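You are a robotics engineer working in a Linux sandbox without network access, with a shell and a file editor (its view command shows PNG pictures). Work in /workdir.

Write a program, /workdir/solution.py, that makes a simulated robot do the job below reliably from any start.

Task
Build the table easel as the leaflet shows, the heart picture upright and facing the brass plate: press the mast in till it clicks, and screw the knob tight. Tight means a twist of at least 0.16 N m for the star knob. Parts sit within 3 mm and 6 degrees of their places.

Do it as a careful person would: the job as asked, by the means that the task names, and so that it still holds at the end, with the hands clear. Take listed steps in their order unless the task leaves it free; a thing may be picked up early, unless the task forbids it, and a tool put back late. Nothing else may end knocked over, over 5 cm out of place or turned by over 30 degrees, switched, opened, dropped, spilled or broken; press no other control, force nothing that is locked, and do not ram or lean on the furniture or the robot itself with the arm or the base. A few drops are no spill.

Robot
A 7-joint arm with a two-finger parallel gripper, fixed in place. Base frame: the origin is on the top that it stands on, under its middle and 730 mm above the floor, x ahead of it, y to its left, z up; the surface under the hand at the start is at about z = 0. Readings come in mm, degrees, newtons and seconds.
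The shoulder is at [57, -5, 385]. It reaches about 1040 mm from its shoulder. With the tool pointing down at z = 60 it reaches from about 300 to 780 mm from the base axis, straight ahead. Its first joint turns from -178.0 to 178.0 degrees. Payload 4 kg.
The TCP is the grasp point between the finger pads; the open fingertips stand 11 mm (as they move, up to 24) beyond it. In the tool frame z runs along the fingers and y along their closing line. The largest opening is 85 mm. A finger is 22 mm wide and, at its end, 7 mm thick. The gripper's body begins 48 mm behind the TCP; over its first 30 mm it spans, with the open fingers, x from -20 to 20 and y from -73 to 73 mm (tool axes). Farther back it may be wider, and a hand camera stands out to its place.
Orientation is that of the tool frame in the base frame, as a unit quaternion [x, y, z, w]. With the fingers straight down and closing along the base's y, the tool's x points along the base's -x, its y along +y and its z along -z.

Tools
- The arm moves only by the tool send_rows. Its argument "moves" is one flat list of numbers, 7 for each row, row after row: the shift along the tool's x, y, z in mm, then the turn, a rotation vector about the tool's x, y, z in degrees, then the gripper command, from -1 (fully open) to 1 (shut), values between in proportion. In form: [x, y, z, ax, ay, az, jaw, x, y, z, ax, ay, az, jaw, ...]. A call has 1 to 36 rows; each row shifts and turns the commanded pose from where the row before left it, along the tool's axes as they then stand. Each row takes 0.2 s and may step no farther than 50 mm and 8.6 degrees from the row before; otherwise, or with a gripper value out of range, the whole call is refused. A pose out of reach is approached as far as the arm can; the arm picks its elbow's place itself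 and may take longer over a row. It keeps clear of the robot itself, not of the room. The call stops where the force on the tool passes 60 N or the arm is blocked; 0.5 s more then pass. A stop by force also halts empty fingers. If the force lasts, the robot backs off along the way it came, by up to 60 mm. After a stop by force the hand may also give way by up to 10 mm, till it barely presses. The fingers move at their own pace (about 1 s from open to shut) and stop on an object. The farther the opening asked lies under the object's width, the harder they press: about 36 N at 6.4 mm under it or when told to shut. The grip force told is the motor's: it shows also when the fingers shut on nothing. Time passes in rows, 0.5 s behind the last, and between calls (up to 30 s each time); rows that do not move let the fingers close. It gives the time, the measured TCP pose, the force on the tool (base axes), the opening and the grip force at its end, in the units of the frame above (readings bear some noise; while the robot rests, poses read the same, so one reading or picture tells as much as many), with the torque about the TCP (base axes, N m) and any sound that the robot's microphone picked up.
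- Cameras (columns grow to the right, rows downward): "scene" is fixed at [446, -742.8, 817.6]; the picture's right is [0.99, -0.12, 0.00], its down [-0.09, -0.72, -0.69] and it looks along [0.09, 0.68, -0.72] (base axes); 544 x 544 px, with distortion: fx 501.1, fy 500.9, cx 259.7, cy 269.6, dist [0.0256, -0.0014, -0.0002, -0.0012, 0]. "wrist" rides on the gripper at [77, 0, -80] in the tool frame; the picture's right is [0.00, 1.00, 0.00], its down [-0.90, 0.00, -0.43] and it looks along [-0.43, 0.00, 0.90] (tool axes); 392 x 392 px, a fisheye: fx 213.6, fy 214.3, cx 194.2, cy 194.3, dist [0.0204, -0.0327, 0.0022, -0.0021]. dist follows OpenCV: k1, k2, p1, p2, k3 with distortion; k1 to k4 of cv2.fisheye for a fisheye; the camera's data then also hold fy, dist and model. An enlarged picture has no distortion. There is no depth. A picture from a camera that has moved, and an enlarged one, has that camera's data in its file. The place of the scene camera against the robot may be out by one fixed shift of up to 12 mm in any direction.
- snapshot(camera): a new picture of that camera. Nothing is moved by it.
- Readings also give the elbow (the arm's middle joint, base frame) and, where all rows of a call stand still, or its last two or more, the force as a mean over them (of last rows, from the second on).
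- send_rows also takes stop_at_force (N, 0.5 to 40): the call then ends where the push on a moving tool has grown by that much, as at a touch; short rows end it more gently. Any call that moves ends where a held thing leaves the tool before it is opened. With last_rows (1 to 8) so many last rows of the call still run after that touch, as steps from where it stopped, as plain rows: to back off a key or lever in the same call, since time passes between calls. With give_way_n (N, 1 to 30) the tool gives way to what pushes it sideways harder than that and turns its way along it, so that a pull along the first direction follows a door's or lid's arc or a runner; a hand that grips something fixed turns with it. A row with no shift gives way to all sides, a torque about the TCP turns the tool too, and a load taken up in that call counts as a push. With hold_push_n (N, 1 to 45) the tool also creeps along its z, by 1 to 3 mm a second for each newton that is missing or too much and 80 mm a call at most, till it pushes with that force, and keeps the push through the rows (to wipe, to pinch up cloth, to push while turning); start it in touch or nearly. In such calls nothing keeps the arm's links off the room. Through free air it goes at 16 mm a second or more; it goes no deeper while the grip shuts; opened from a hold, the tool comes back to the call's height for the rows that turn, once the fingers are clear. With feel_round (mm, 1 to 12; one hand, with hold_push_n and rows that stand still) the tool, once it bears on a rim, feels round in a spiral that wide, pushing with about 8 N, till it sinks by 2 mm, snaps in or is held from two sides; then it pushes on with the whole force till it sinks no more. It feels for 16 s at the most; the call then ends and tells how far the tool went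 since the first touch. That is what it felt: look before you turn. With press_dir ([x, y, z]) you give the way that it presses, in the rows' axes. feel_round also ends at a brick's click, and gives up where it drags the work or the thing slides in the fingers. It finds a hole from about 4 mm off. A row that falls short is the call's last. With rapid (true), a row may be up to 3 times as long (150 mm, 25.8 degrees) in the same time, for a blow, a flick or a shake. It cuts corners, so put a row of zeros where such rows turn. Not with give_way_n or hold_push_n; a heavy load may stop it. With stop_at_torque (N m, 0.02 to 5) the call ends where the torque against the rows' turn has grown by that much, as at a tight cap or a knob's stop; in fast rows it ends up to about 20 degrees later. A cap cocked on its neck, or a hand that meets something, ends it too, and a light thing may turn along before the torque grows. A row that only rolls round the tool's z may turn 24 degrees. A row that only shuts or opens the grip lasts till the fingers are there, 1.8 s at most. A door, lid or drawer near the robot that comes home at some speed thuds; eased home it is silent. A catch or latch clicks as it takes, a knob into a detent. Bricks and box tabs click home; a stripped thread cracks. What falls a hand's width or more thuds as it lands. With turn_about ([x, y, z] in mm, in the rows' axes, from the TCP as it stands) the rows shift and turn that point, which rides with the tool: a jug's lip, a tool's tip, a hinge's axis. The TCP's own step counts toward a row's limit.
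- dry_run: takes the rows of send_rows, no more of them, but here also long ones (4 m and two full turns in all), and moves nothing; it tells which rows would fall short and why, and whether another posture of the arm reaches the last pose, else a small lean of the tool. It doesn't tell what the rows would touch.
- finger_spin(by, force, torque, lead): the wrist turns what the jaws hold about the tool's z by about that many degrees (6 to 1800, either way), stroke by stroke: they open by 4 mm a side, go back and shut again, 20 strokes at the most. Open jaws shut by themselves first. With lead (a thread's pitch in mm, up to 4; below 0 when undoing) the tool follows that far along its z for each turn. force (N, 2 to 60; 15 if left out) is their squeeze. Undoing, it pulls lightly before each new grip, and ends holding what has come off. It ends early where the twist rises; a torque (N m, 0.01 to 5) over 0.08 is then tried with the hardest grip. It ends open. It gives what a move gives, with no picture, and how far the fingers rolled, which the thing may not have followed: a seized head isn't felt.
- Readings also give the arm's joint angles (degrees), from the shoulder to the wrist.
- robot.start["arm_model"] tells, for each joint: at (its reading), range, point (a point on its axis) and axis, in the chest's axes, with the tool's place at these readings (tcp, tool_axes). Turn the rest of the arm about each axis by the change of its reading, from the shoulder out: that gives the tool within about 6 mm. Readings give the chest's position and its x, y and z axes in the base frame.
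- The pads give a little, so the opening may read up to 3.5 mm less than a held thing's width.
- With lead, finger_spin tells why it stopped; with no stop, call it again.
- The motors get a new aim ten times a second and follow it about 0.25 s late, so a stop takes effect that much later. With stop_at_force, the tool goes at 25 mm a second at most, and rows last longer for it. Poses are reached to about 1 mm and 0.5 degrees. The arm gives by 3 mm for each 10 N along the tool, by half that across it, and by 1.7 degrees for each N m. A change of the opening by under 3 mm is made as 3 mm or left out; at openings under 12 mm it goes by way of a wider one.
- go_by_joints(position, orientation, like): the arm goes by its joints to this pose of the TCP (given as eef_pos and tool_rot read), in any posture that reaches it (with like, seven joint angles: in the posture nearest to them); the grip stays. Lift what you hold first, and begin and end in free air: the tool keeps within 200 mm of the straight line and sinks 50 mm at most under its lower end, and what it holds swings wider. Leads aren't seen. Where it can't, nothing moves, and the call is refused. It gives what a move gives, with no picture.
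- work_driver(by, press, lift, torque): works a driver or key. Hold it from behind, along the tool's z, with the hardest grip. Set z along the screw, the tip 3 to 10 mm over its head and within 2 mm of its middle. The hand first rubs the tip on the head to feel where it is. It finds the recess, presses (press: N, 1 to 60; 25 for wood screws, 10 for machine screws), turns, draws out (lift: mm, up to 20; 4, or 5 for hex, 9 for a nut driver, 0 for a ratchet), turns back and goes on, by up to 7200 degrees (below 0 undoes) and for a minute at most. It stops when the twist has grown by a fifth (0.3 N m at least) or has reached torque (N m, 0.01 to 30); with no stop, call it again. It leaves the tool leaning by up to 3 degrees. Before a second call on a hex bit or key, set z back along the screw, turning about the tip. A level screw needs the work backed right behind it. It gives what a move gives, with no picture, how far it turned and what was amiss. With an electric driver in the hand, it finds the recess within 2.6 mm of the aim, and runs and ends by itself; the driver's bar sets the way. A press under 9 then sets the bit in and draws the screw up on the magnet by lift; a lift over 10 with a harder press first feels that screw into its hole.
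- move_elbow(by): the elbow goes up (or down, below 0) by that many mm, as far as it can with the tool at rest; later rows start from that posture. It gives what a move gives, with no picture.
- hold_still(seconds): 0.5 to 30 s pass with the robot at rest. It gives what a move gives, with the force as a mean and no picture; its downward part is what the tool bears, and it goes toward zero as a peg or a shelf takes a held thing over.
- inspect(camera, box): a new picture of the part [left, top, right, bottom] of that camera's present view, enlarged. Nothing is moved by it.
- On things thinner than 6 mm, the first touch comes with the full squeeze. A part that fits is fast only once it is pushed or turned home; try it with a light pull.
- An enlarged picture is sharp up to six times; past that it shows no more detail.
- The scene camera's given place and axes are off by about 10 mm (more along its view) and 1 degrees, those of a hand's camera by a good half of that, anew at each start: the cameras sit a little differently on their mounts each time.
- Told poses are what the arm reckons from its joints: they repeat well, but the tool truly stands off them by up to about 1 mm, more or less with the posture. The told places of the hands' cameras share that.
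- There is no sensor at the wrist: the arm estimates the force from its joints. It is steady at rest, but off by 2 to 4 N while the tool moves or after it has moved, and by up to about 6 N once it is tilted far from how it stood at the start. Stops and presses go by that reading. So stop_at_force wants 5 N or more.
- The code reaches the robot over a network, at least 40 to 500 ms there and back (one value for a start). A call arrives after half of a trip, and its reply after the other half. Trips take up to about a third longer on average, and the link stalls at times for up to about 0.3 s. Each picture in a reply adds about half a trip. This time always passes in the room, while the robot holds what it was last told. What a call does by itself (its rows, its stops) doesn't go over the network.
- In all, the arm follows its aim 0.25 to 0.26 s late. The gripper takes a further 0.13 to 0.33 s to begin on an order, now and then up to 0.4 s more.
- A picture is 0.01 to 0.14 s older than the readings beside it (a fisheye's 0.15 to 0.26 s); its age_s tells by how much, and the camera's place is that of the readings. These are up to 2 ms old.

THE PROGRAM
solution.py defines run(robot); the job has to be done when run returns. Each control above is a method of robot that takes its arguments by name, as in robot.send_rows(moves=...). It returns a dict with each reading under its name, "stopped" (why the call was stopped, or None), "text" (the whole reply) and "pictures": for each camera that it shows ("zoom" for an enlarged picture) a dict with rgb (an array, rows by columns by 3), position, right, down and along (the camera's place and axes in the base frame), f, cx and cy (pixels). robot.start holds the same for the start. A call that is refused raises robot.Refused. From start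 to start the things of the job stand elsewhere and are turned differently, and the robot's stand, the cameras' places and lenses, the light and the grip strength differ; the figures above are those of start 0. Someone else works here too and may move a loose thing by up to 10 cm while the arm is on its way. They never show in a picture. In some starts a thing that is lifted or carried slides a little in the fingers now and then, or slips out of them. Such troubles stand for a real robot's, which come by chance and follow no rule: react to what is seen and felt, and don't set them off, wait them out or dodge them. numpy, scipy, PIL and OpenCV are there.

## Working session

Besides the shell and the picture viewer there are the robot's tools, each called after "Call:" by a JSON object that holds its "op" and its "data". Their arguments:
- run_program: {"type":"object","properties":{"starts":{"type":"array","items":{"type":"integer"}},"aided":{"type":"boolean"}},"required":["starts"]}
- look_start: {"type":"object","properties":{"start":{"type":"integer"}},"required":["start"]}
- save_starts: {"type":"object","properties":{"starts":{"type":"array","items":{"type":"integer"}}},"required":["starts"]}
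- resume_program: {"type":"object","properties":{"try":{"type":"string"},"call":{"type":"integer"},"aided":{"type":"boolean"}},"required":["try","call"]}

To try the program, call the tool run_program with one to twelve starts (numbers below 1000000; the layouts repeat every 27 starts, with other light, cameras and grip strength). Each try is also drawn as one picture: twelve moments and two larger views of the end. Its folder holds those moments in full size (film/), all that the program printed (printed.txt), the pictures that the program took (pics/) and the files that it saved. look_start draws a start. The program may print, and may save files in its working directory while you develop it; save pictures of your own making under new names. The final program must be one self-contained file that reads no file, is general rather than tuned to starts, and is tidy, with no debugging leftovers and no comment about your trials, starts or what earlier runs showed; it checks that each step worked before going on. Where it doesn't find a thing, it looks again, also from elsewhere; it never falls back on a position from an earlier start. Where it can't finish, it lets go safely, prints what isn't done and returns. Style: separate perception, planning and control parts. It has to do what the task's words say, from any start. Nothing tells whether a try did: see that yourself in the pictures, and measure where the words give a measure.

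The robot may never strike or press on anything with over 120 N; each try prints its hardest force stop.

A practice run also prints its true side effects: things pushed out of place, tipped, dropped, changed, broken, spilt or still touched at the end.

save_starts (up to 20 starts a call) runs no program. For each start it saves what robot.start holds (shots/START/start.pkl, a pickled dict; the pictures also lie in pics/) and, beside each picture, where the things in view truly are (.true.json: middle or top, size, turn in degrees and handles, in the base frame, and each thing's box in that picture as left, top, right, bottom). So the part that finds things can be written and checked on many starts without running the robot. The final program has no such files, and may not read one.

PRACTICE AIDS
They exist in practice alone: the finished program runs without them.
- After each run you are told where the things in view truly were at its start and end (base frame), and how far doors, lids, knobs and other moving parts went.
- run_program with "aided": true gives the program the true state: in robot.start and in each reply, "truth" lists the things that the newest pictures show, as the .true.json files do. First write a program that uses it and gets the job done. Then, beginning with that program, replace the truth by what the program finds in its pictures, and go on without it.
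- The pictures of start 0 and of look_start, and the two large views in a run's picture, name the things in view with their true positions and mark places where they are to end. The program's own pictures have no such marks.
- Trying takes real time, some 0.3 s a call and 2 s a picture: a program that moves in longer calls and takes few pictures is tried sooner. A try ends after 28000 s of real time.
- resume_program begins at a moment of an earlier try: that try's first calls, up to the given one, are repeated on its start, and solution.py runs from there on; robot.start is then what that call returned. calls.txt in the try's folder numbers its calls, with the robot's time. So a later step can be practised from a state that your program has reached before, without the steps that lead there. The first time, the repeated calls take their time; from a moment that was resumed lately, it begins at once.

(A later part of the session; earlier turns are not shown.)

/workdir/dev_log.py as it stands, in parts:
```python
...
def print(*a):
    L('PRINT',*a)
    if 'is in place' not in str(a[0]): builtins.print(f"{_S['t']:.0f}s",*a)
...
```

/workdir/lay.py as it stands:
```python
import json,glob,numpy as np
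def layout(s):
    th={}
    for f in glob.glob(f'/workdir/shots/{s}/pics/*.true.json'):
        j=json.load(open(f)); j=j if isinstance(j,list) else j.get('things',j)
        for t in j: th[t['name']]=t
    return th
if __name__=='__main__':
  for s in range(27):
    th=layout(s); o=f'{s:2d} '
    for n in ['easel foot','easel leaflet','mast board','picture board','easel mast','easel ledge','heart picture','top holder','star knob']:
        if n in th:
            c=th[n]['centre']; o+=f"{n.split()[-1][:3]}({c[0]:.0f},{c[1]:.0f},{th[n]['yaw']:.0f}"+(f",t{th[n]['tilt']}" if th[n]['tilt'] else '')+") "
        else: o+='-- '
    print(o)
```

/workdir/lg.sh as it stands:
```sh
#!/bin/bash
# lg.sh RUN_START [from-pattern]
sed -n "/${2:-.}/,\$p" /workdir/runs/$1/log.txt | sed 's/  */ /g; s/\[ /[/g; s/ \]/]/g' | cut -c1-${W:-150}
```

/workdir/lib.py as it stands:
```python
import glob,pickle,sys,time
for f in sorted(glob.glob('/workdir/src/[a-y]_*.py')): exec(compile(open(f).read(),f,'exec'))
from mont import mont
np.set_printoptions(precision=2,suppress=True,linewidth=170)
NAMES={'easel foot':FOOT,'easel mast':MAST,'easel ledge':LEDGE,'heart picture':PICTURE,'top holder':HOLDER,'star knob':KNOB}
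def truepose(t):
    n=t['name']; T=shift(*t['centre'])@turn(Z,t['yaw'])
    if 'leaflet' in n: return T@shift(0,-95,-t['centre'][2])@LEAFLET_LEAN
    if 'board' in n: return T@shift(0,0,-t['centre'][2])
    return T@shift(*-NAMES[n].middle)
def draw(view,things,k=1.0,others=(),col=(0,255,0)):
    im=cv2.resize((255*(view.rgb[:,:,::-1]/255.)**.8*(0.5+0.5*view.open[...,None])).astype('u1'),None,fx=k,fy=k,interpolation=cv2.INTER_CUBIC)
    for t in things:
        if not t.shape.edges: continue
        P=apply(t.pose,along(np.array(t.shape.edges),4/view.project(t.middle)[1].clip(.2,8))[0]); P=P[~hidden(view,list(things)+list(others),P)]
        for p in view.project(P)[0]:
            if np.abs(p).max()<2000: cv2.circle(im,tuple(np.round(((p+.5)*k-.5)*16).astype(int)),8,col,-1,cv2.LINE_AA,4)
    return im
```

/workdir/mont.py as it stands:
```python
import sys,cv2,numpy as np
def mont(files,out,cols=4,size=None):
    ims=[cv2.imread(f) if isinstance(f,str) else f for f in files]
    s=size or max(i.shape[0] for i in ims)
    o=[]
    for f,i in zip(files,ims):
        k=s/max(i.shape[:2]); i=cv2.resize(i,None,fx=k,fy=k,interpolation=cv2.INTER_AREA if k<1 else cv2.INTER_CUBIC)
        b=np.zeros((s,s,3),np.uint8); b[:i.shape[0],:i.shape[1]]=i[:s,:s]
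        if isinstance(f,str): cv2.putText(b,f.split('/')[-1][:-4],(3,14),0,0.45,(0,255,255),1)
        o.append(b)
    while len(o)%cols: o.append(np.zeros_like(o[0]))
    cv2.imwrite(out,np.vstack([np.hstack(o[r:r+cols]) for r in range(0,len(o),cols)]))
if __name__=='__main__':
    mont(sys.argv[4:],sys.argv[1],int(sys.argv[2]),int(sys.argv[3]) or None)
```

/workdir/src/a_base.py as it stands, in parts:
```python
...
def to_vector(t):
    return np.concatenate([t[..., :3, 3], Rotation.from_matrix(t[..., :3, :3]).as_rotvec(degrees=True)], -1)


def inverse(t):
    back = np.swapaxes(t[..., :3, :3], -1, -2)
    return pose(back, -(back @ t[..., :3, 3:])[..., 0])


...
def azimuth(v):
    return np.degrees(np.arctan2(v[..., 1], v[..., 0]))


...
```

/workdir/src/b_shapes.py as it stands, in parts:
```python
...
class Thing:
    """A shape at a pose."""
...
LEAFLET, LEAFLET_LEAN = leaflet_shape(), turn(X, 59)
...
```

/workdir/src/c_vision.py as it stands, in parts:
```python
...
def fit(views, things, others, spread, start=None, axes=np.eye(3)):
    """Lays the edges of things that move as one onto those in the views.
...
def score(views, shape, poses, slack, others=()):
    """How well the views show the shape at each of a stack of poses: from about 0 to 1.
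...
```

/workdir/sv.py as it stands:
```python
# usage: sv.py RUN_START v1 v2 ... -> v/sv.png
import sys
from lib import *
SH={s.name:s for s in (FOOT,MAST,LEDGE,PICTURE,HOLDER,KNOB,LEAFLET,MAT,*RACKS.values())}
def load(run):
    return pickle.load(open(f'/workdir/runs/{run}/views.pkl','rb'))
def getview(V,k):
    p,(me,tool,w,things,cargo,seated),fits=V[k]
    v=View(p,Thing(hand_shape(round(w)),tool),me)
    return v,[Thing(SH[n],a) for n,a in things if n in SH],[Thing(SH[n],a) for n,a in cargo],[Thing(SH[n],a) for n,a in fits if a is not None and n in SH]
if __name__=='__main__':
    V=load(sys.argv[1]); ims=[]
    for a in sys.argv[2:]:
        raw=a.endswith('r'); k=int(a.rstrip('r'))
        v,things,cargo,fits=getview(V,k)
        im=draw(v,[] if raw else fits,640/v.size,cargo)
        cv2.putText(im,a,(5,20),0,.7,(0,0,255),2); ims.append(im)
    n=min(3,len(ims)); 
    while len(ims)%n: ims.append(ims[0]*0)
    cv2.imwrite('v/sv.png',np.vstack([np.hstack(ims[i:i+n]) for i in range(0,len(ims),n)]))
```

```bash
cd /workdir && export OMP_NUM_THREADS=1 OPENBLAS_NUM_THREADS=1; python3 sv.py 016_start0 18 19 20
```

```text
(no output)
```

View /workdir/v/sv.png

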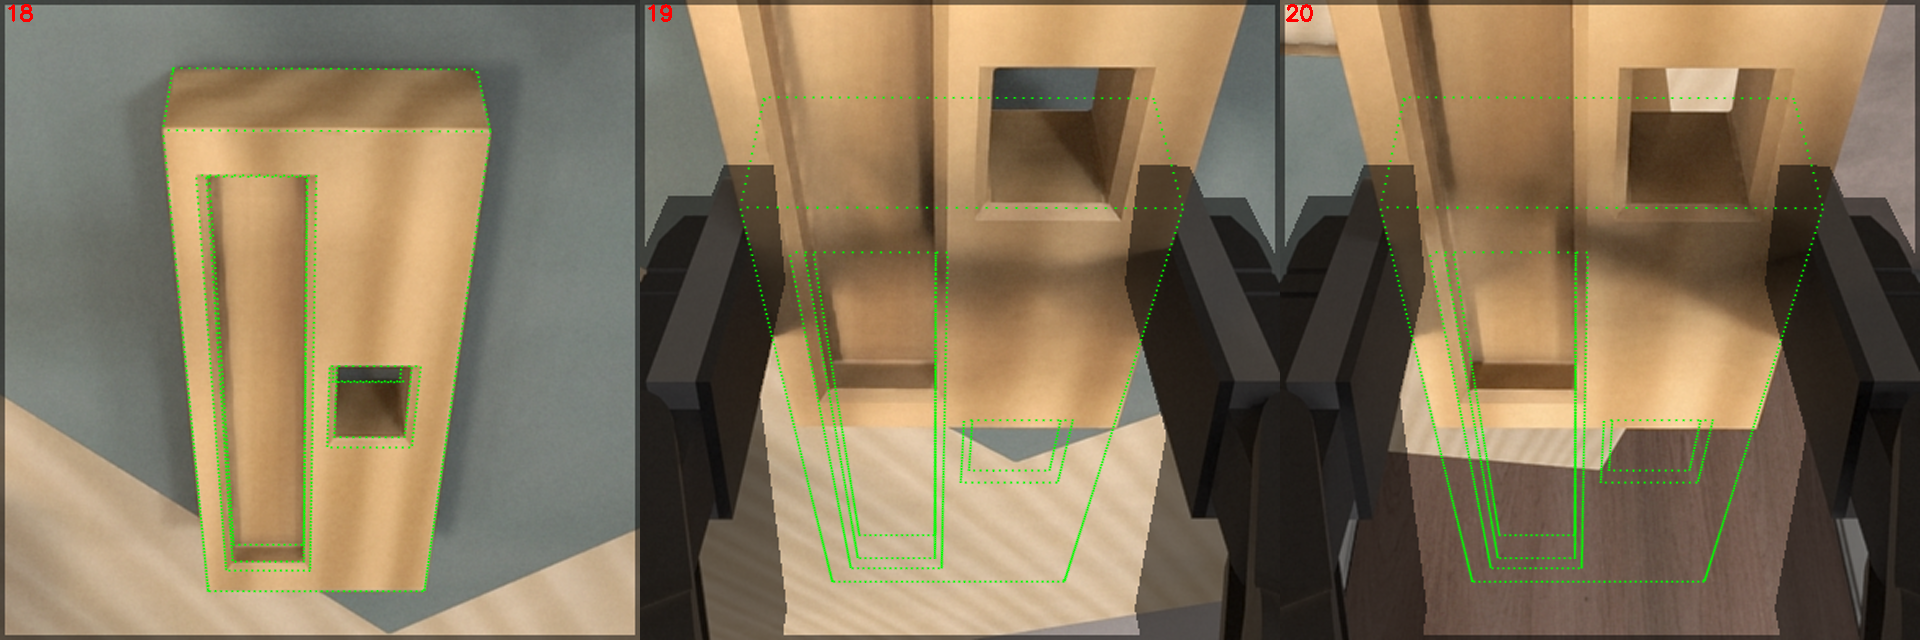

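```bash
cd /workdir && W=135 ./lg.sh 016_start22 "GRASP mast" | awk '!s[substr($0,6)]++' | head -60; echo; W=135 ./lg.sh 016_start26 "mast is in" | awk '!s[substr($0,6)]++' | head -40
```

```text
 48 GRASP mast [0. 0. 132.] lean 0 w14 +32
 66 swing [723. -202. 243.] [-17. 64. -2. 29. 1. 87. 155.] dq 2.0 
 68 search mast n=1 v12 0.51 [724.2 -200. 95.9] err [-0.8 -0. 0.9] yaw -1.1 tilt 0.0/0 1s
 77 grip 14.0 38.9 [1.2, -0.2, 0.1] 
 80 in hand v13 [-0.1 -0.2 -0. 0. -0.1 0.] 0.33 err [-0.3 -0.2 0.7] yaw 0.2 tilt 0.2/0
 80 DEST [502.7 -99.3 30.8] True
 98 swing [502. -99. 273.] [20. 34. 51. 98. -29. 62. -146.] dq 1.0 
 100 in hand v14 [2.8 0.1 4. -0. 2.5 0.] 0.36 err [-2.9 0.5 -0.1] yaw 0.5 tilt 2.4/0
 100 easel v15 0.26 err [0. -0.3 0.9] yaw -0.3 tilt 0.0/0
 100 DEST [502.8 -99.2 30.9] True
 104 line 34 6.0 off [-0.4 -0.4 28.6] 0.4 F [0.5 1.1 2.3] STOP 
 105 in hand v16 [-4.1 -0. 0.8 0. -2.1 -0.] 0.34 err [1.4 -0.3 -0.1] yaw 0.5 tilt 1.9/2
 107 line 30 6.0 off [0.4 0.4 28.2] 0.2 F [0.2 1.3 1.] STOP 
 108 in hand v17 [0.3 -0. -0.3 -0. -0.1 -0.] 0.33 err [0.2 -0.4 -0.6] yaw 0.5 tilt 0.0/0
 111 line 31 7.5 off [0.5 -0.1 28.5] 0.4 F [-0.3 1. 1.4] STOP 
 112 in hand v18 [-0.8 0.1 0.9 0. 0.4 0.] 0.35 err [1.5 -0.3 -1.5] yaw 0.0 tilt 0.4/0
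 114 line 29 9.0 off [-0.3 -0.2 27.7] 0.2 F [0. 0.4 1.2] STOP 
 116 in hand v19 [0.1 0. -0.2 -0. -0.1 0.] 0.35 err [1.4 -0.4 -1.2] yaw 0.5 tilt 0.1/1
 119 PRINT The mast: it ended +20 mm from the height of its place.
 121 in hand v20 [-0.3 0. 0.5 0. 0.2 0.] 0.36 err [1.1 -0.3 -1.9] yaw 0.0 tilt 0.4/1
 121 easel v21 0.26 err [-0.1 -0.3 1.] yaw -0.3 tilt 0.1/0
 121 DEST [502.7 -99.2 31.] True
 125 line 34 6.0 off [0.1 -0.4 6.5] 0.5 F [1.7 -0.2 1.4] STOP 
 127 line 10 22.0 off [1.7 0.1 8.8] 0.2 F [0.7 0.9 18.5] snap
 133 easel v22 0.25 err [-0. -0.1 1.2] yaw -0.4 tilt 0.1/0
 133 sits v23 True [-3.4 -0.6 -0.1 -0.2 1.4 0.2] 0.36 err [1.2 0.1 1.] yaw 0.8 tilt 1.3/0
 133 PRINT The mast is in place.
 133 GRASP ledge [0. 0. 14.] lean 43 w52.8 +24
 141 swing [801. -322. 94.] [-37. 78. 0. 42. -52. 50. -88.] dq 0.0 
 144 search ledge n=1 v24 0.41 [864.1 -291.7 17.1] err [0.1 -0.7 1.1] yaw 0.1 tilt 17.1/17 1s
 144 GRASP ledge [0. 0. 16.] lean 51 w52.8 +24
 158 swing [797. -325. 134.] [-41. 75. -3. 48. -61. 51. 104.] dq 3.0 
 161 search ledge n=1 v25 0.45 [863.5 -291.1 17.6] err [-0.5 -0.1 1.6] yaw 0.0 tilt 16.6/17 1s
 161 GRASP ledge [-0. 0. 16.] lean 51 w52.8 +24
 173 grip 56.8 37.6 [1.6, -0.9, 3.1] 
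 177 PRINT The ledge: the fingers didn't shut on it.
 182 search ledge n=1 v26 0.43 [873.1 -288.5 15.3] err [0.1 -0.5 -0.7] yaw -0.5 tilt 9.5/10 1s
 182 GRASP ledge [-0. -0. 9.] lean 50 w52.8 +24
 192 grip 54.4 36.9 [-0.1, -0.4, 5.1] 
 195 in hand v27 [4.5 0.2 4.1 0. -1.3 0.] 0.34 err [-0.3 -0.4 0.1] yaw 0.3 tilt 4.6/7
 195 PRINT The ledge: there is no place for the ledge.
 195 PRINT Giving up: the ledge could not be fitted. Not fitted: ledge, picture, top holder, star knob.
 199 line 29 8.0 off [2.1 -0.5 5.3] 0.9 F [0. -0.5 5.2] 

 109 PRINT The mast is in place.
 109 GRASP ledge [-58. 0. 11.5] lean 3 w52.8 +9
 135 swing [418. -228. 166.] [-17. 37. 24. 107. -22. 43. 8.] dq 1.0 
 139 search ledge n=1 v19 0.48 [376.5 -181.2 18.8] err [-0.5 -0.2 0.8] yaw 0.0 tilt 0.0/0 1s
 139 GRASP ledge [-58. 0. 11.5] lean 15 w52.8 +9
 149 swing [433. -243. 115.] [-35. 50. 1. 90. -4. 54. -9.] dq 1.0 
 151 search ledge n=1 v20 0.50 [376.4 -181.4 18.8] err [-0.6 -0.4 0.8] yaw -0.0 tilt 0.0/0 1s
 167 grip 0.0 20.1 [-0.6, -1.4, 2.9] 
 171 PRINT The ledge: the fingers didn't shut on it.
 181 search ledge n=1 v21 0.37 [329.8 -163.5 19.] err [-0.2 -0.5 1.] yaw -0.4 tilt 0.0/0 1s
 181 search ledge n=1 v22 0.48 [329.7 -163.5 19.1] err [-0.3 -0.5 1.1] yaw -0.4 tilt 0.0/0 1s
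 181 GRASP ledge [-50. 0. 11.5] lean 15 w52.8 +24
 188 swing [382. -216. 115.] [-36. 45. 1. 103. -4. 47. -6.] dq 1.0 
 190 search ledge n=1 v23 0.48 [329.6 -163.3 18.7] err [-0.4 -0.3 0.7] yaw -0.4 tilt 0.0/0 1s
 202 grip 53.2 29.7 [0.2, 2.4, -1.6] 
 205 in hand v24 [-0.2 0.1 0.1 -0. 0. -0.] 0.43 err [-0.5 -0.2 0.8] yaw -0.4 tilt 0.0/0
 205 DEST [599.3 25.2 52.3] True
 212 swing [610. -30. 297.] [-11. 42. 2. 68. -16. 77. -64.] dq 2.0 
 214 in hand v25 [0.1 -0. -0.2 -0. 0.1 -0.] 0.46 err [-0.3 -0.7 1.] yaw 0.2 tilt 0.7/1
 214 easel v26 0.29 err [-0.3 -0.9 0.7] yaw 0.4 tilt 0.1/0 mast [-0. -0. 0. 0. -0. 0.1]
 214 PRINT The ledge: there is no place for the ledge.
 214 PRINT Giving up: the ledge could not be fitted. Not fitted: ledge, picture, top holder, star knob.
 226 line 225 8.0 off [1.1 0.9 54.3] 0.3 F [-0.5 0.5 -0.4] STOP 
```

```bash
cd /workdir && grep -h "in hand" runs/01[56]_*/log.txt | wc -l; for f in runs/016_*/log.txt; do awk '/GRASP/{p=$3} /in hand/{for(i=1;i<=NF;i++) if($i=="err") printf "%s:%s ", substr(p,1,1), $(i-1)} END{print ""}' $f; done
```

```text
95
m:0.42 m:0.40 l:0.03 l:0.05 l:0.08 l:0.13 
m:0.35 m:0.40 m:0.41 l:0.39 l:0.38 
m:0.45 m:0.40 m:0.42 l:0.41 l:0.42 p:0.24 
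m:0.33 m:0.36 m:0.34 m:0.33 m:0.35 m:0.35 m:0.36 l:0.34 
m:0.37 m:0.34 l:0.43 l:0.46 
m:0.30 m:0.26 l:0.41 l:0.42 l:0.35 p:0.15 p:0.18 p:0.19 p:0.25 p:0.21 p:0.19 p:0.20 p:0.17 p:0.17 p:0.19 p:0.14 p:0.22 p:0.21 p:0.21 p:0.23 p:0.22 p:0.22 p:0.21 p:0.21 p:0.24 p:0.21 p:0.24 p:0.19 p:0.21 p:0.19 p:0.18 p:0.19 p:0.21 p:0.21 
m:0.44 m:0.40 m:0.37 l:0.44 l:0.37 p:0.15 p:0.14 t:0.52 t:0.48 s:0.43 s:0.40 
```

```bash
cd /workdir && grep -l "feel_round" *.py runs/*/solution.py | head; cat lib.py | head -70; cat t3.py; python3 sv.py 016_start9 0 1 2 3 4 5 >/dev/null; ./lg.sh 016_start9 | head -20
```

```text
import glob,pickle,sys,time
for f in sorted(glob.glob('/workdir/src/[a-y]_*.py')): exec(compile(open(f).read(),f,'exec'))
from mont import mont
np.set_printoptions(precision=2,suppress=True,linewidth=170)
NAMES={'easel foot':FOOT,'easel mast':MAST,'easel ledge':LEDGE,'heart picture':PICTURE,'top holder':HOLDER,'star knob':KNOB}
def truepose(t):
    n=t['name']; T=shift(*t['centre'])@turn(Z,t['yaw'])
    if 'leaflet' in n: return T@shift(0,-95,-t['centre'][2])@LEAFLET_LEAN
    if 'board' in n: return T@shift(0,0,-t['centre'][2])
    return T@shift(*-NAMES[n].middle)
def draw(view,things,k=1.0,others=(),col=(0,255,0)):
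    im=cv2.resize((255*(view.rgb[:,:,::-1]/255.)**.8*(0.5+0.5*view.open[...,None])).astype('u1'),None,fx=k,fy=k,interpolation=cv2.INTER_CUBIC)
    for t in things:
        if not t.shape.edges: continue
        P=apply(t.pose,along(np.array(t.shape.edges),4/view.project(t.middle)[1].clip(.2,8))[0]); P=P[~hidden(view,list(things)+list(others),P)]
        for p in view.project(P)[0]:
            if np.abs(p).max()<2000: cv2.circle(im,tuple(np.round(((p+.5)*k-.5)*16).astype(int)),8,col,-1,cv2.LINE_AA,4)
    return im
from lib import *
from lay import layout
import os
def scene_of(s):
    th=layout(s)
    for f in glob.glob(f'runs/01[01]_start{s}/views.pkl'): th.update(pickle.load(open(f,'rb'))[1])
    sc=Scene(Arm(pickle.load(open(f'shots/{s}/start.pkl','rb'))))
    for n,t in th.items():
        T=truepose(t)
        if n in NAMES:
            sh=NAMES[n]
            if t['tilt']: T=shift(z=9-T[2,3])@T
            sc.parts[sh]=Thing(sh,T)
            if sh in RACKS: sc.fixed.append(Thing(RACKS[sh],T))
        else: sc.fixed.append(Thing(LEAFLET if 'leaf' in n else MAT,T))
        if 'leaf' in n: sc.fixed.append(Thing(WALL,T@inverse(LEAFLET_LEAN)))
    for sh,off in ((MAST,(-70,45)),(PICTURE,(-20,80))):
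        if not any(t.shape is MAT and np.linalg.norm(t.middle-sc.parts[sh].middle)<170 for t in sc.fixed): sc.fixed.append(Thing(MAT,sc.parts[sh].pose@shift(*off,-9)))
    return sc
if __name__=='__main__':
  for s in map(int,sys.argv[1:]):
    sc=scene_of(s); o=f'{s:2d} '; t0=time.time()
    for sh in STEPS:
        h=Handling(sc,sh); at=sc.parts[sh].pose
        try:
            for k in range(3):
                tool,w,op=h.grasp(at,turn(Y,180)); to,fin=h.destination(tool,w,at@tool)
                o+=f"{sh.name.split()[-1][:3]}[{apply(tool,Z*(fingertip(w)-8)).round().astype(int).tolist()} l{angle(tool[:3,2],-Z):.0f} +{op:.0f}]".replace(', ',',')+(' ' if fin else f'>{to[:2,3].round()}'); at=to
                if fin: break
        except Setback as e: o+=f'FAIL({e}) '
        sc.seated.append(sh); sc.place(FOOT, sc.parts[FOOT].pose)
    print(o,f'{time.time()-t0:.0f}s',flush=True)
 9 swing [445. -51. 506.] [-8. 2. -0. 87. 0. 81. 0.] dq 0.0 
 13 swing [388. 209. 506.] [27. 3. -6. 86. 0. 81. -0.] dq 6.0 
 14 search leaflet n=8 v7 0.50 [303.6 358.7 86.2] 3s
 14 search foot n=8 v7 0.33 [448.4 38.4 25.4] err [-3.6 -3.6 -0.6] yaw 0.4 tilt 0.0/0 4s
 14 PRINT Giving up: there is no place to look from. Not fitted: mast, ledge, picture, top holder, star knob.
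```

```bash
cd /workdir && export OMP_NUM_THREADS=1 OPENBLAS_NUM_THREADS=1; cat > t5.py <<'E'
from sv import *
V=load(sys.argv[1]); ims=[]
at=[a for n,a in V[7][2] if n=='leaflet'][0]; print(to_vector(at@inverse(LEAFLET_LEAN)))
t=[t for n,t in V[7][1][5][1].items() if 'leaf' in n][0]; print(t); T=truepose(t)
vs=[getview(V,k)[0] for k in range(8)]
for v in vs:
    ims.append(draw(v,[Thing(LEAFLET,at)],400/v.size))
print(score(vs,LEAFLET,np.array([at,T]),.5),score(vs,LEAFLET,np.array([at,T]),5))
T2=fit(vs,[Thing(LEAFLET,T)],[],(10,10,1,1,1,3))[0];print(to_vector(inverse(T)@T2),score(vs,LEAFLET,T2[None],.5))
cv2.imwrite('v/sv.png',np.vstack([np.hstack(ims[:4]),np.hstack(ims[4:])]))
E
python3 t5.py 016_start9
```

```text
[ 203.76  463.97   -9.2     1.38   -3.42 -136.48]
{'name': 'easel leaflet', 'centre': [312.0, 296.0, 133.0], 'size': [420.0, 193.0, 265.0], 'yaw': 43.0, 'tilt': 0, 'foot_top_z': [0.0, 265.0]}
[0.54 0.24] [0.59 0.41]
[-1.42 -0.51  2.98 -0.54  0.25 -0.55] [0.36]
```

View /workdir/v/sv.png

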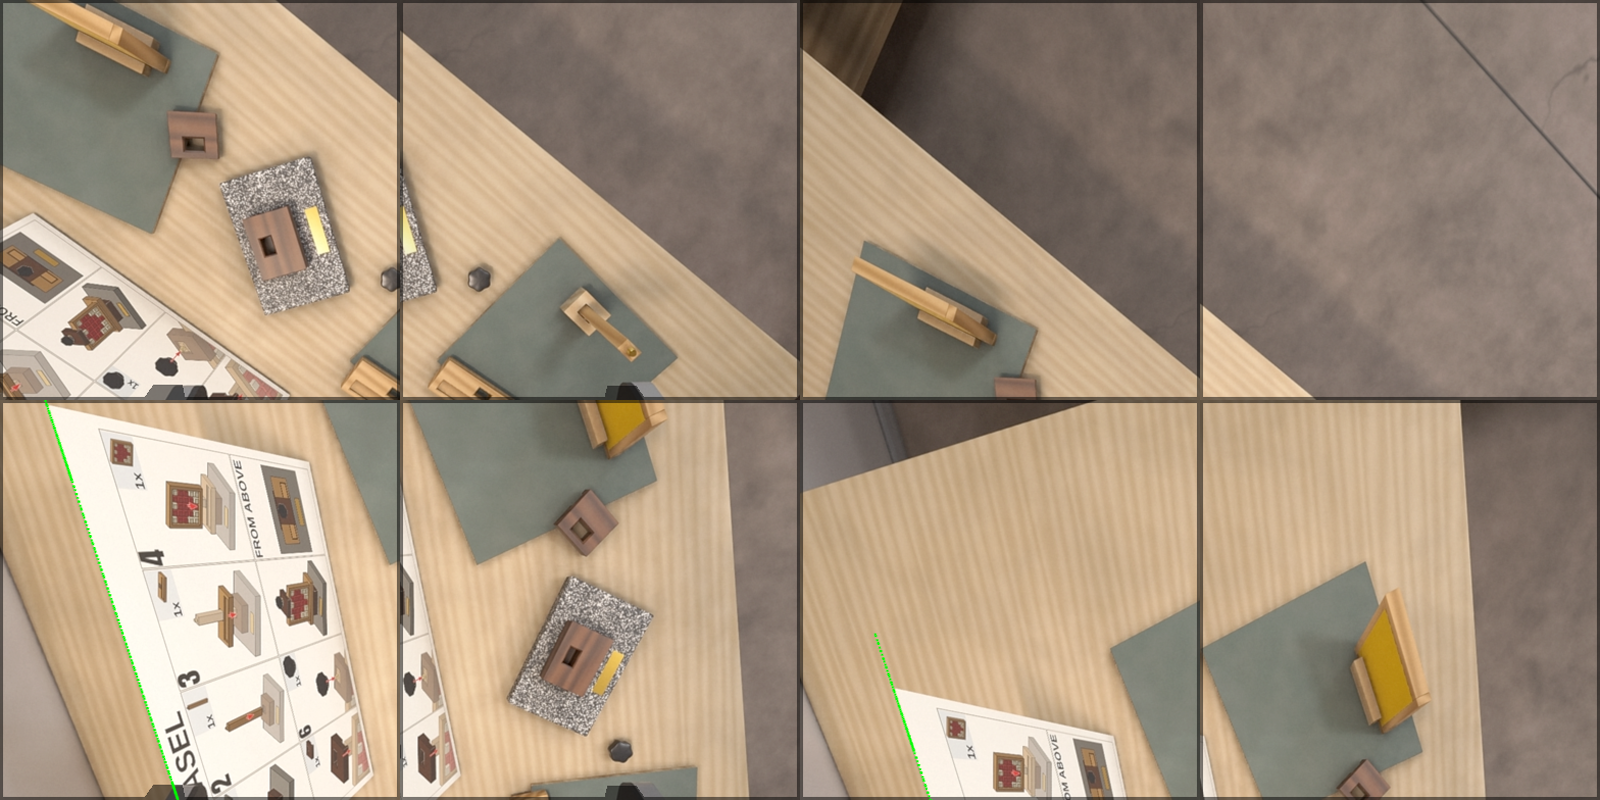

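```bash
cd /workdir && W=170 ./lg.sh 016_start15 "ledge is in" | head -16; echo; W=170 ./lg.sh 016_start4 "mast is in" | head -16; echo;  W=170 ./lg.sh 015_start15 "ledge is in" | head -14; cat > t5.py <<'E'
from lib import *
import json
o=[]
for s in range(40):
    st=pickle.load(open(f'shots/{s}/start.pkl','rb')); c=st['pictures']['scene']
    T={t['name']:t for f in glob.glob(f'shots/{s}/pics/*scene*.true.json') for t in (lambda j: j if isinstance(j,list) else j['things'])(json.load(open(f)))}
    l=T.get('easel leaflet'); p=T.get('heart picture')
    o.append((round((azimuth(c['along'])-90-l['yaw']+180)%360-180) if l else None, p and p['tilt']))
print(o)
E
python3 t5.py; grep -l "slipped" runs/*/printed.txt
```

```text
 137 PRINT The ledge is in place.
 137 GRASP picture [39. 0. 83.5] lean 0 w16 +32
 141 swing [34. 478. 193.] [77. 40. -25. 96. 21. 48. 70.] dq 0.0 
 144 search picture n=1 v25 0.49 [71.8 477.5 68.7] err [-1.2 1.5 0.7] yaw -0.0 tilt 1.5/0 1s
 144 GRASP picture [39. 0. 83.5] lean 2 w16 +32
 152 grip 16.0 33.7 [1.2, 0.0, 1.1] 
 155 in hand v26 [-2.3 -0.1 1.4 0. 1.5 -0.] 0.24 err [0.9 -0.1 -0.7] yaw 0.2 tilt 1.1/1
 155 DEST [361.1 309.6 64.1] True
 161 swing [204. 450. 256.] [65. 32. -15. 93. 14. 57. 22.] dq 81.0 the held thing left the tool; the commanded pose is now the measured one thud
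 161 PRINT The picture: it slipped out of the fingers.
 162 swing [205. 440. 340.] [70. 24. -2. 88. 1. 68. 27.] dq 2.0 
 163 search picture n=1 v27 0.52 [303.1 451.5 20.1] err [1.1 0.5 -1.9] yaw -89.4 tilt 75.2/90 3s
 195 swing [295. 443. 194.] [61. 39. -1. 92. 1. 49. 17.] dq 1.0 
 196 search picture n=1 v28 0.44 [302.8 451.4 22.2] err [0.8 0.4 0.2] yaw -89.7 tilt 75.2/90 1s
 196 PRINT The picture: there is no way to take the picture.
 228 search picture n=1 v29 0.43 [302.4 451.6 22.4] err [0.4 0.6 0.4] yaw -89.7 tilt 75.3/90 1s

 102 PRINT The mast is in place.
 102 GRASP ledge [50. 0. 11.5] lean 15 w52.8 +32
 109 swing [165. -315. 114.] [-62. 43. 25. 117. -35. 43. 3.] dq 1.0 
 112 search ledge n=1 v18 0.49 [191. -245.1 18.5] err [1. -0.1 0.5] yaw -0.1 tilt 0.0/0 1s
 112 GRASP ledge [50. 0. 11.5] lean 15 w52.8 +32
 122 grip 53.2 26.1 [-1.1, -1.3, -0.1] 
 125 in hand v19 [-0.4 -0.3 0.3 -0. 0. -0.1] 0.41 err [0.8 -0. 0.3] yaw -0.3 tilt 0.2/0
 125 DEST [500.1 -19.2 52.1] True
 128 swing [191. -296. 73.] [-60. 47. 20. 120. -42. 35. 3.] dq 127.0 the held thing left the tool; the commanded pose is now the measured one 
 128 PRINT The ledge: it slipped out of the fingers.
 131 swing [227. -264. 329.] [-56. 6. 2. 116. -0. 58. 18.] dq 2.0 
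 132 search ledge n=1 v20 0.46 [197.9 -250.9 18.1] err [0.9 0.1 0.1] yaw 0.4 tilt 0.0/0 2s
 132 GRASP ledge [50. 0. 11.5] lean 15 w52.8 +32
 138 swing [173. -321. 114.] [-77. 41. 1. 115. -14. 38. -20.] dq 1.0 
 141 search ledge n=1 v21 0.49 [197.8 -251. 18.6] err [0.8 -0. 0.6] yaw 0.3 tilt 0.1/0 1s
 141 GRASP ledge [50. 0. 11.5] lean 15 w52.8 +32

 135 PRINT The ledge is in place.
 135 GRASP picture [39. 0. 83.5] lean 0 w16 +32
 139 swing [33. 476. 192.] [77. 40. -25. 97. 21. 48. 70.] dq 0.0 
 142 search picture n=1 v25 0.24 [74. 477. 67.2] err [1. 1. -0.8] yaw -0.1 tilt 0.4/0 0s
 142 GRASP picture [39. 0. 83.5] lean 0 w16 +32
 148 line 85 {'stop_at_force': 12} off [0.3 -0.3 0.2] 0.3 F [-0.1 -0.1 0.7] 
 150 grip 16.0 33.1 [-0.4, -0.1, 0.5] 
 152 in hand v26 [-4.1 1.5 9.7 -0.5 3. -1.5] 0.17 err [5. 1.8 -10.3] yaw 1.5 tilt 2.8/0
 152 DEST [360.9 308.9 64.6] True
 161 swing [404. 295. 380.] [39. 22. 0. 84. -2. 75. -58.] dq 0.0 
 164 in hand v27 [7.5 0. 6.1 0.5 1.5 -0.5] 0.20 err [0.3 -1.9 -12.8] yaw 2.0 tilt 1.6/2
 164 easel v28 0.31 err [1.3 0.4 -0.3] yaw -0.3 tilt 0.0/0 mast [0. 0. 0. 0. -0. 0.] ledge [0. 0. 0. 0. 0. -0.2]
 164 DEST [361.7 309.4 63.8] True
 167 line 12 {'stop_at_force': 6.0} off [-0.2 0.3 -0.4] 0.2 F [2.6 1. 2.2] 
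[(-52, 0), (None, 0), (None, 0), (-65, 0), (-62, 0), (-58, 0), (-61, 0), (-59, 0), (-57, 0), (None, 0), (-64, 0), (None, 0), (-45, 0), (None, 0), (-69, 0), (None, 0), (None, 0), (-72, 0), (52, 0), (-63, 0), (-49, 0), (None, 0), (-57, 0), (None, 0), (-67, 0), (None, 0), (-45, 0), (None, 0), (-63, 0), (None, 0), (None, 0), (None, 0), (-66, 0), (-50, 0), (-75, 0), (None, 0), (57, 0), (-55, 0), (None, 0), (-53, 0)]
runs/015_start15/printed.txt
runs/016_start15/printed.txt
runs/016_start4/printed.txt
```

```bash
cd /workdir && cat runs/015_start15/printed.txt | head; grep -n -B6 -A6 "slipped" runs/015_start15/log.txt | sed 's/  */ /g' | cut -c1-170; grep -n -B3 -A1 "left the tool" runs/016_start15/calls.txt runs/016_start4/calls.txt | cut -c1-220; for f in runs/01[2-6]*/log.txt; do echo -n "$f:$(grep -c 'DEST' $f) "; done
```

```text
284s The star knob: the fingers didn't shut on it.
405s The star knob: it doesn't show in its place.
439s The star knob: it stuck 6 mm above its place.
449s The star knob: the arm fell short of its aim.
456s The star knob: the arm fell short of its aim.
463s The star knob: the arm fell short of its aim.
471s The star knob: it slipped out of the fingers.
471s Giving up: the star knob could not be fitted. Not fitted: star knob.
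169- 456 PRINT The star knob: the arm fell short of its aim.
170- 456 DEST [225. 450. 0.1] False
171- 463 swing [257. 468. 218.] [ 65. 46. 1. 75. -5. 72. -36.] dq 15.0 the force on the tool passed its limit at 67 N (the readings are from after the stop); the commande
172- 463 PRINT The star knob: the arm fell short of its aim.
173- 463 DEST [225. 450. 0.1] False
174- 471 swing [253. 472. 221.] [ 66. 46. 1. 74. -5. 72. -37.] dq 16.0 the force on the tool passed its limit at 82 N (the readings are from after the stop); the commande
175: 471 PRINT The star knob: it slipped out of the fingers.
176- 471 PRINT Giving up: the star knob could not be fitted. Not fitted: star knob.
177- 472 line 110 off [ 2.7 1.2 -30.9] 0.4 F [ 2. 0.6 -0.8] stopped in row 3: the held thing left the tool; the commanded pose is now the measured one 
runs/013_start0/log.txt:20 runs/013_start13/log.txt:5 runs/013_start15/log.txt:0 runs/013_start22/log.txt:23 runs/014_start13/log.txt:0 runs/015_start0/log.txt:0 runs/015_start13/log.txt:0 runs/015_start15/log.txt:19 runs/015_start22/log.txt:2 runs/016_start0/log.txt:5 runs/016_start13/log.txt:3 runs/016_start15/log.txt:5 runs/016_start22/log.txt:4 runs/016_start26/log.txt:3 runs/016_start4/log.txt:21 runs/016_start7/log.txt:10 runs/016_start9/log.txt:0 
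```

View /workdir/runs/016_start15/film.png

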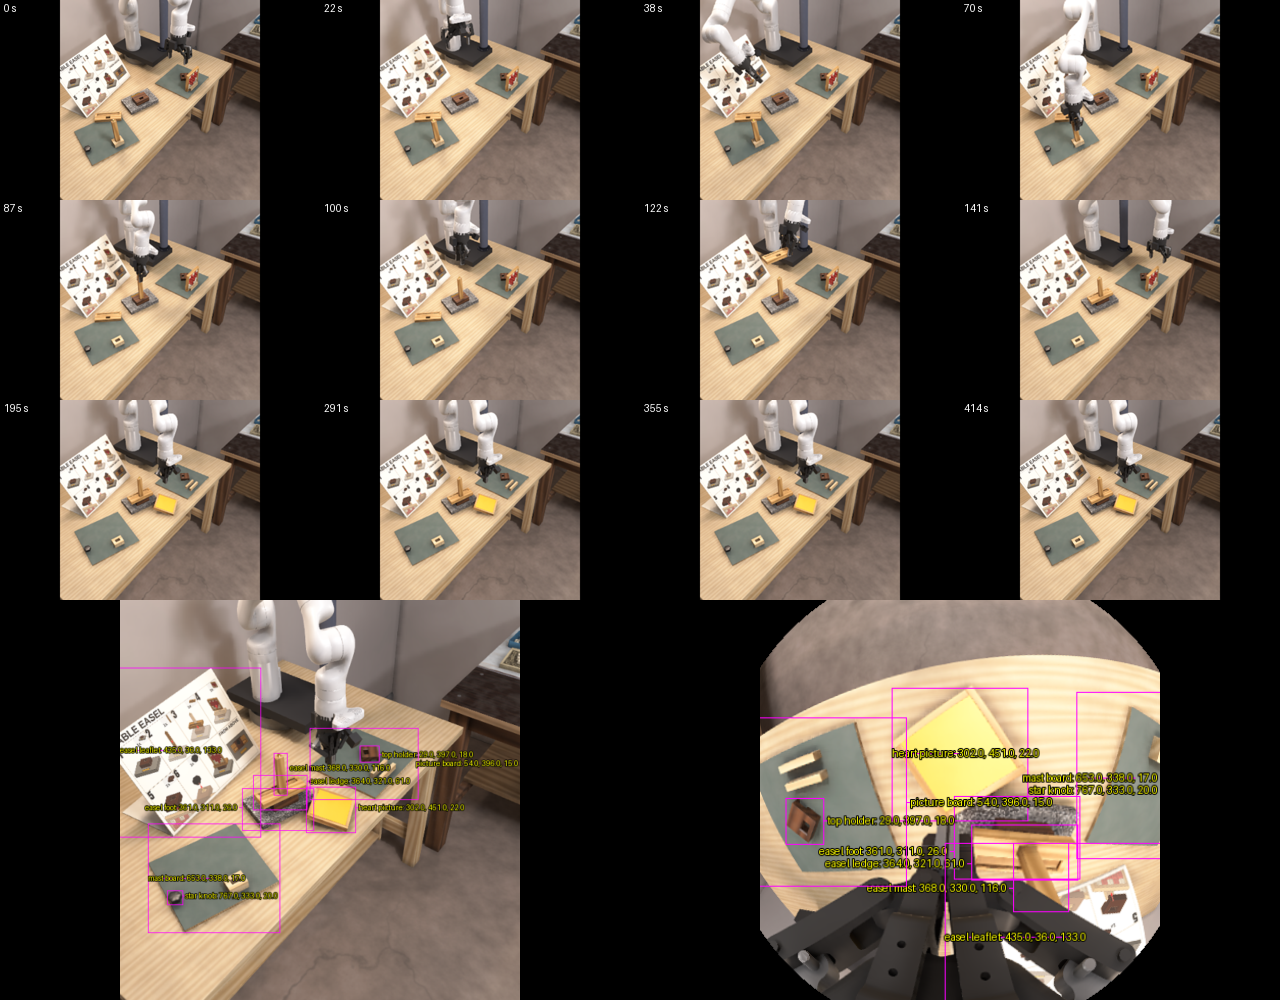

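```bash
cd /workdir && export OMP_NUM_THREADS=1 OPENBLAS_NUM_THREADS=1; python3 sv.py 016_start15 28r 25r 26r; grep -c . runs/016_start15/calls.txt; grep -n "go_by_joints" runs/016_start15/calls.txt | tail -4 | cut -c1-200
```

```text
116
79:79 141.3 s go_by_joints
91:91 160.6 s go_by_joints
92:92 162.2 s go_by_joints
95:95 195.1 s go_by_joints
```

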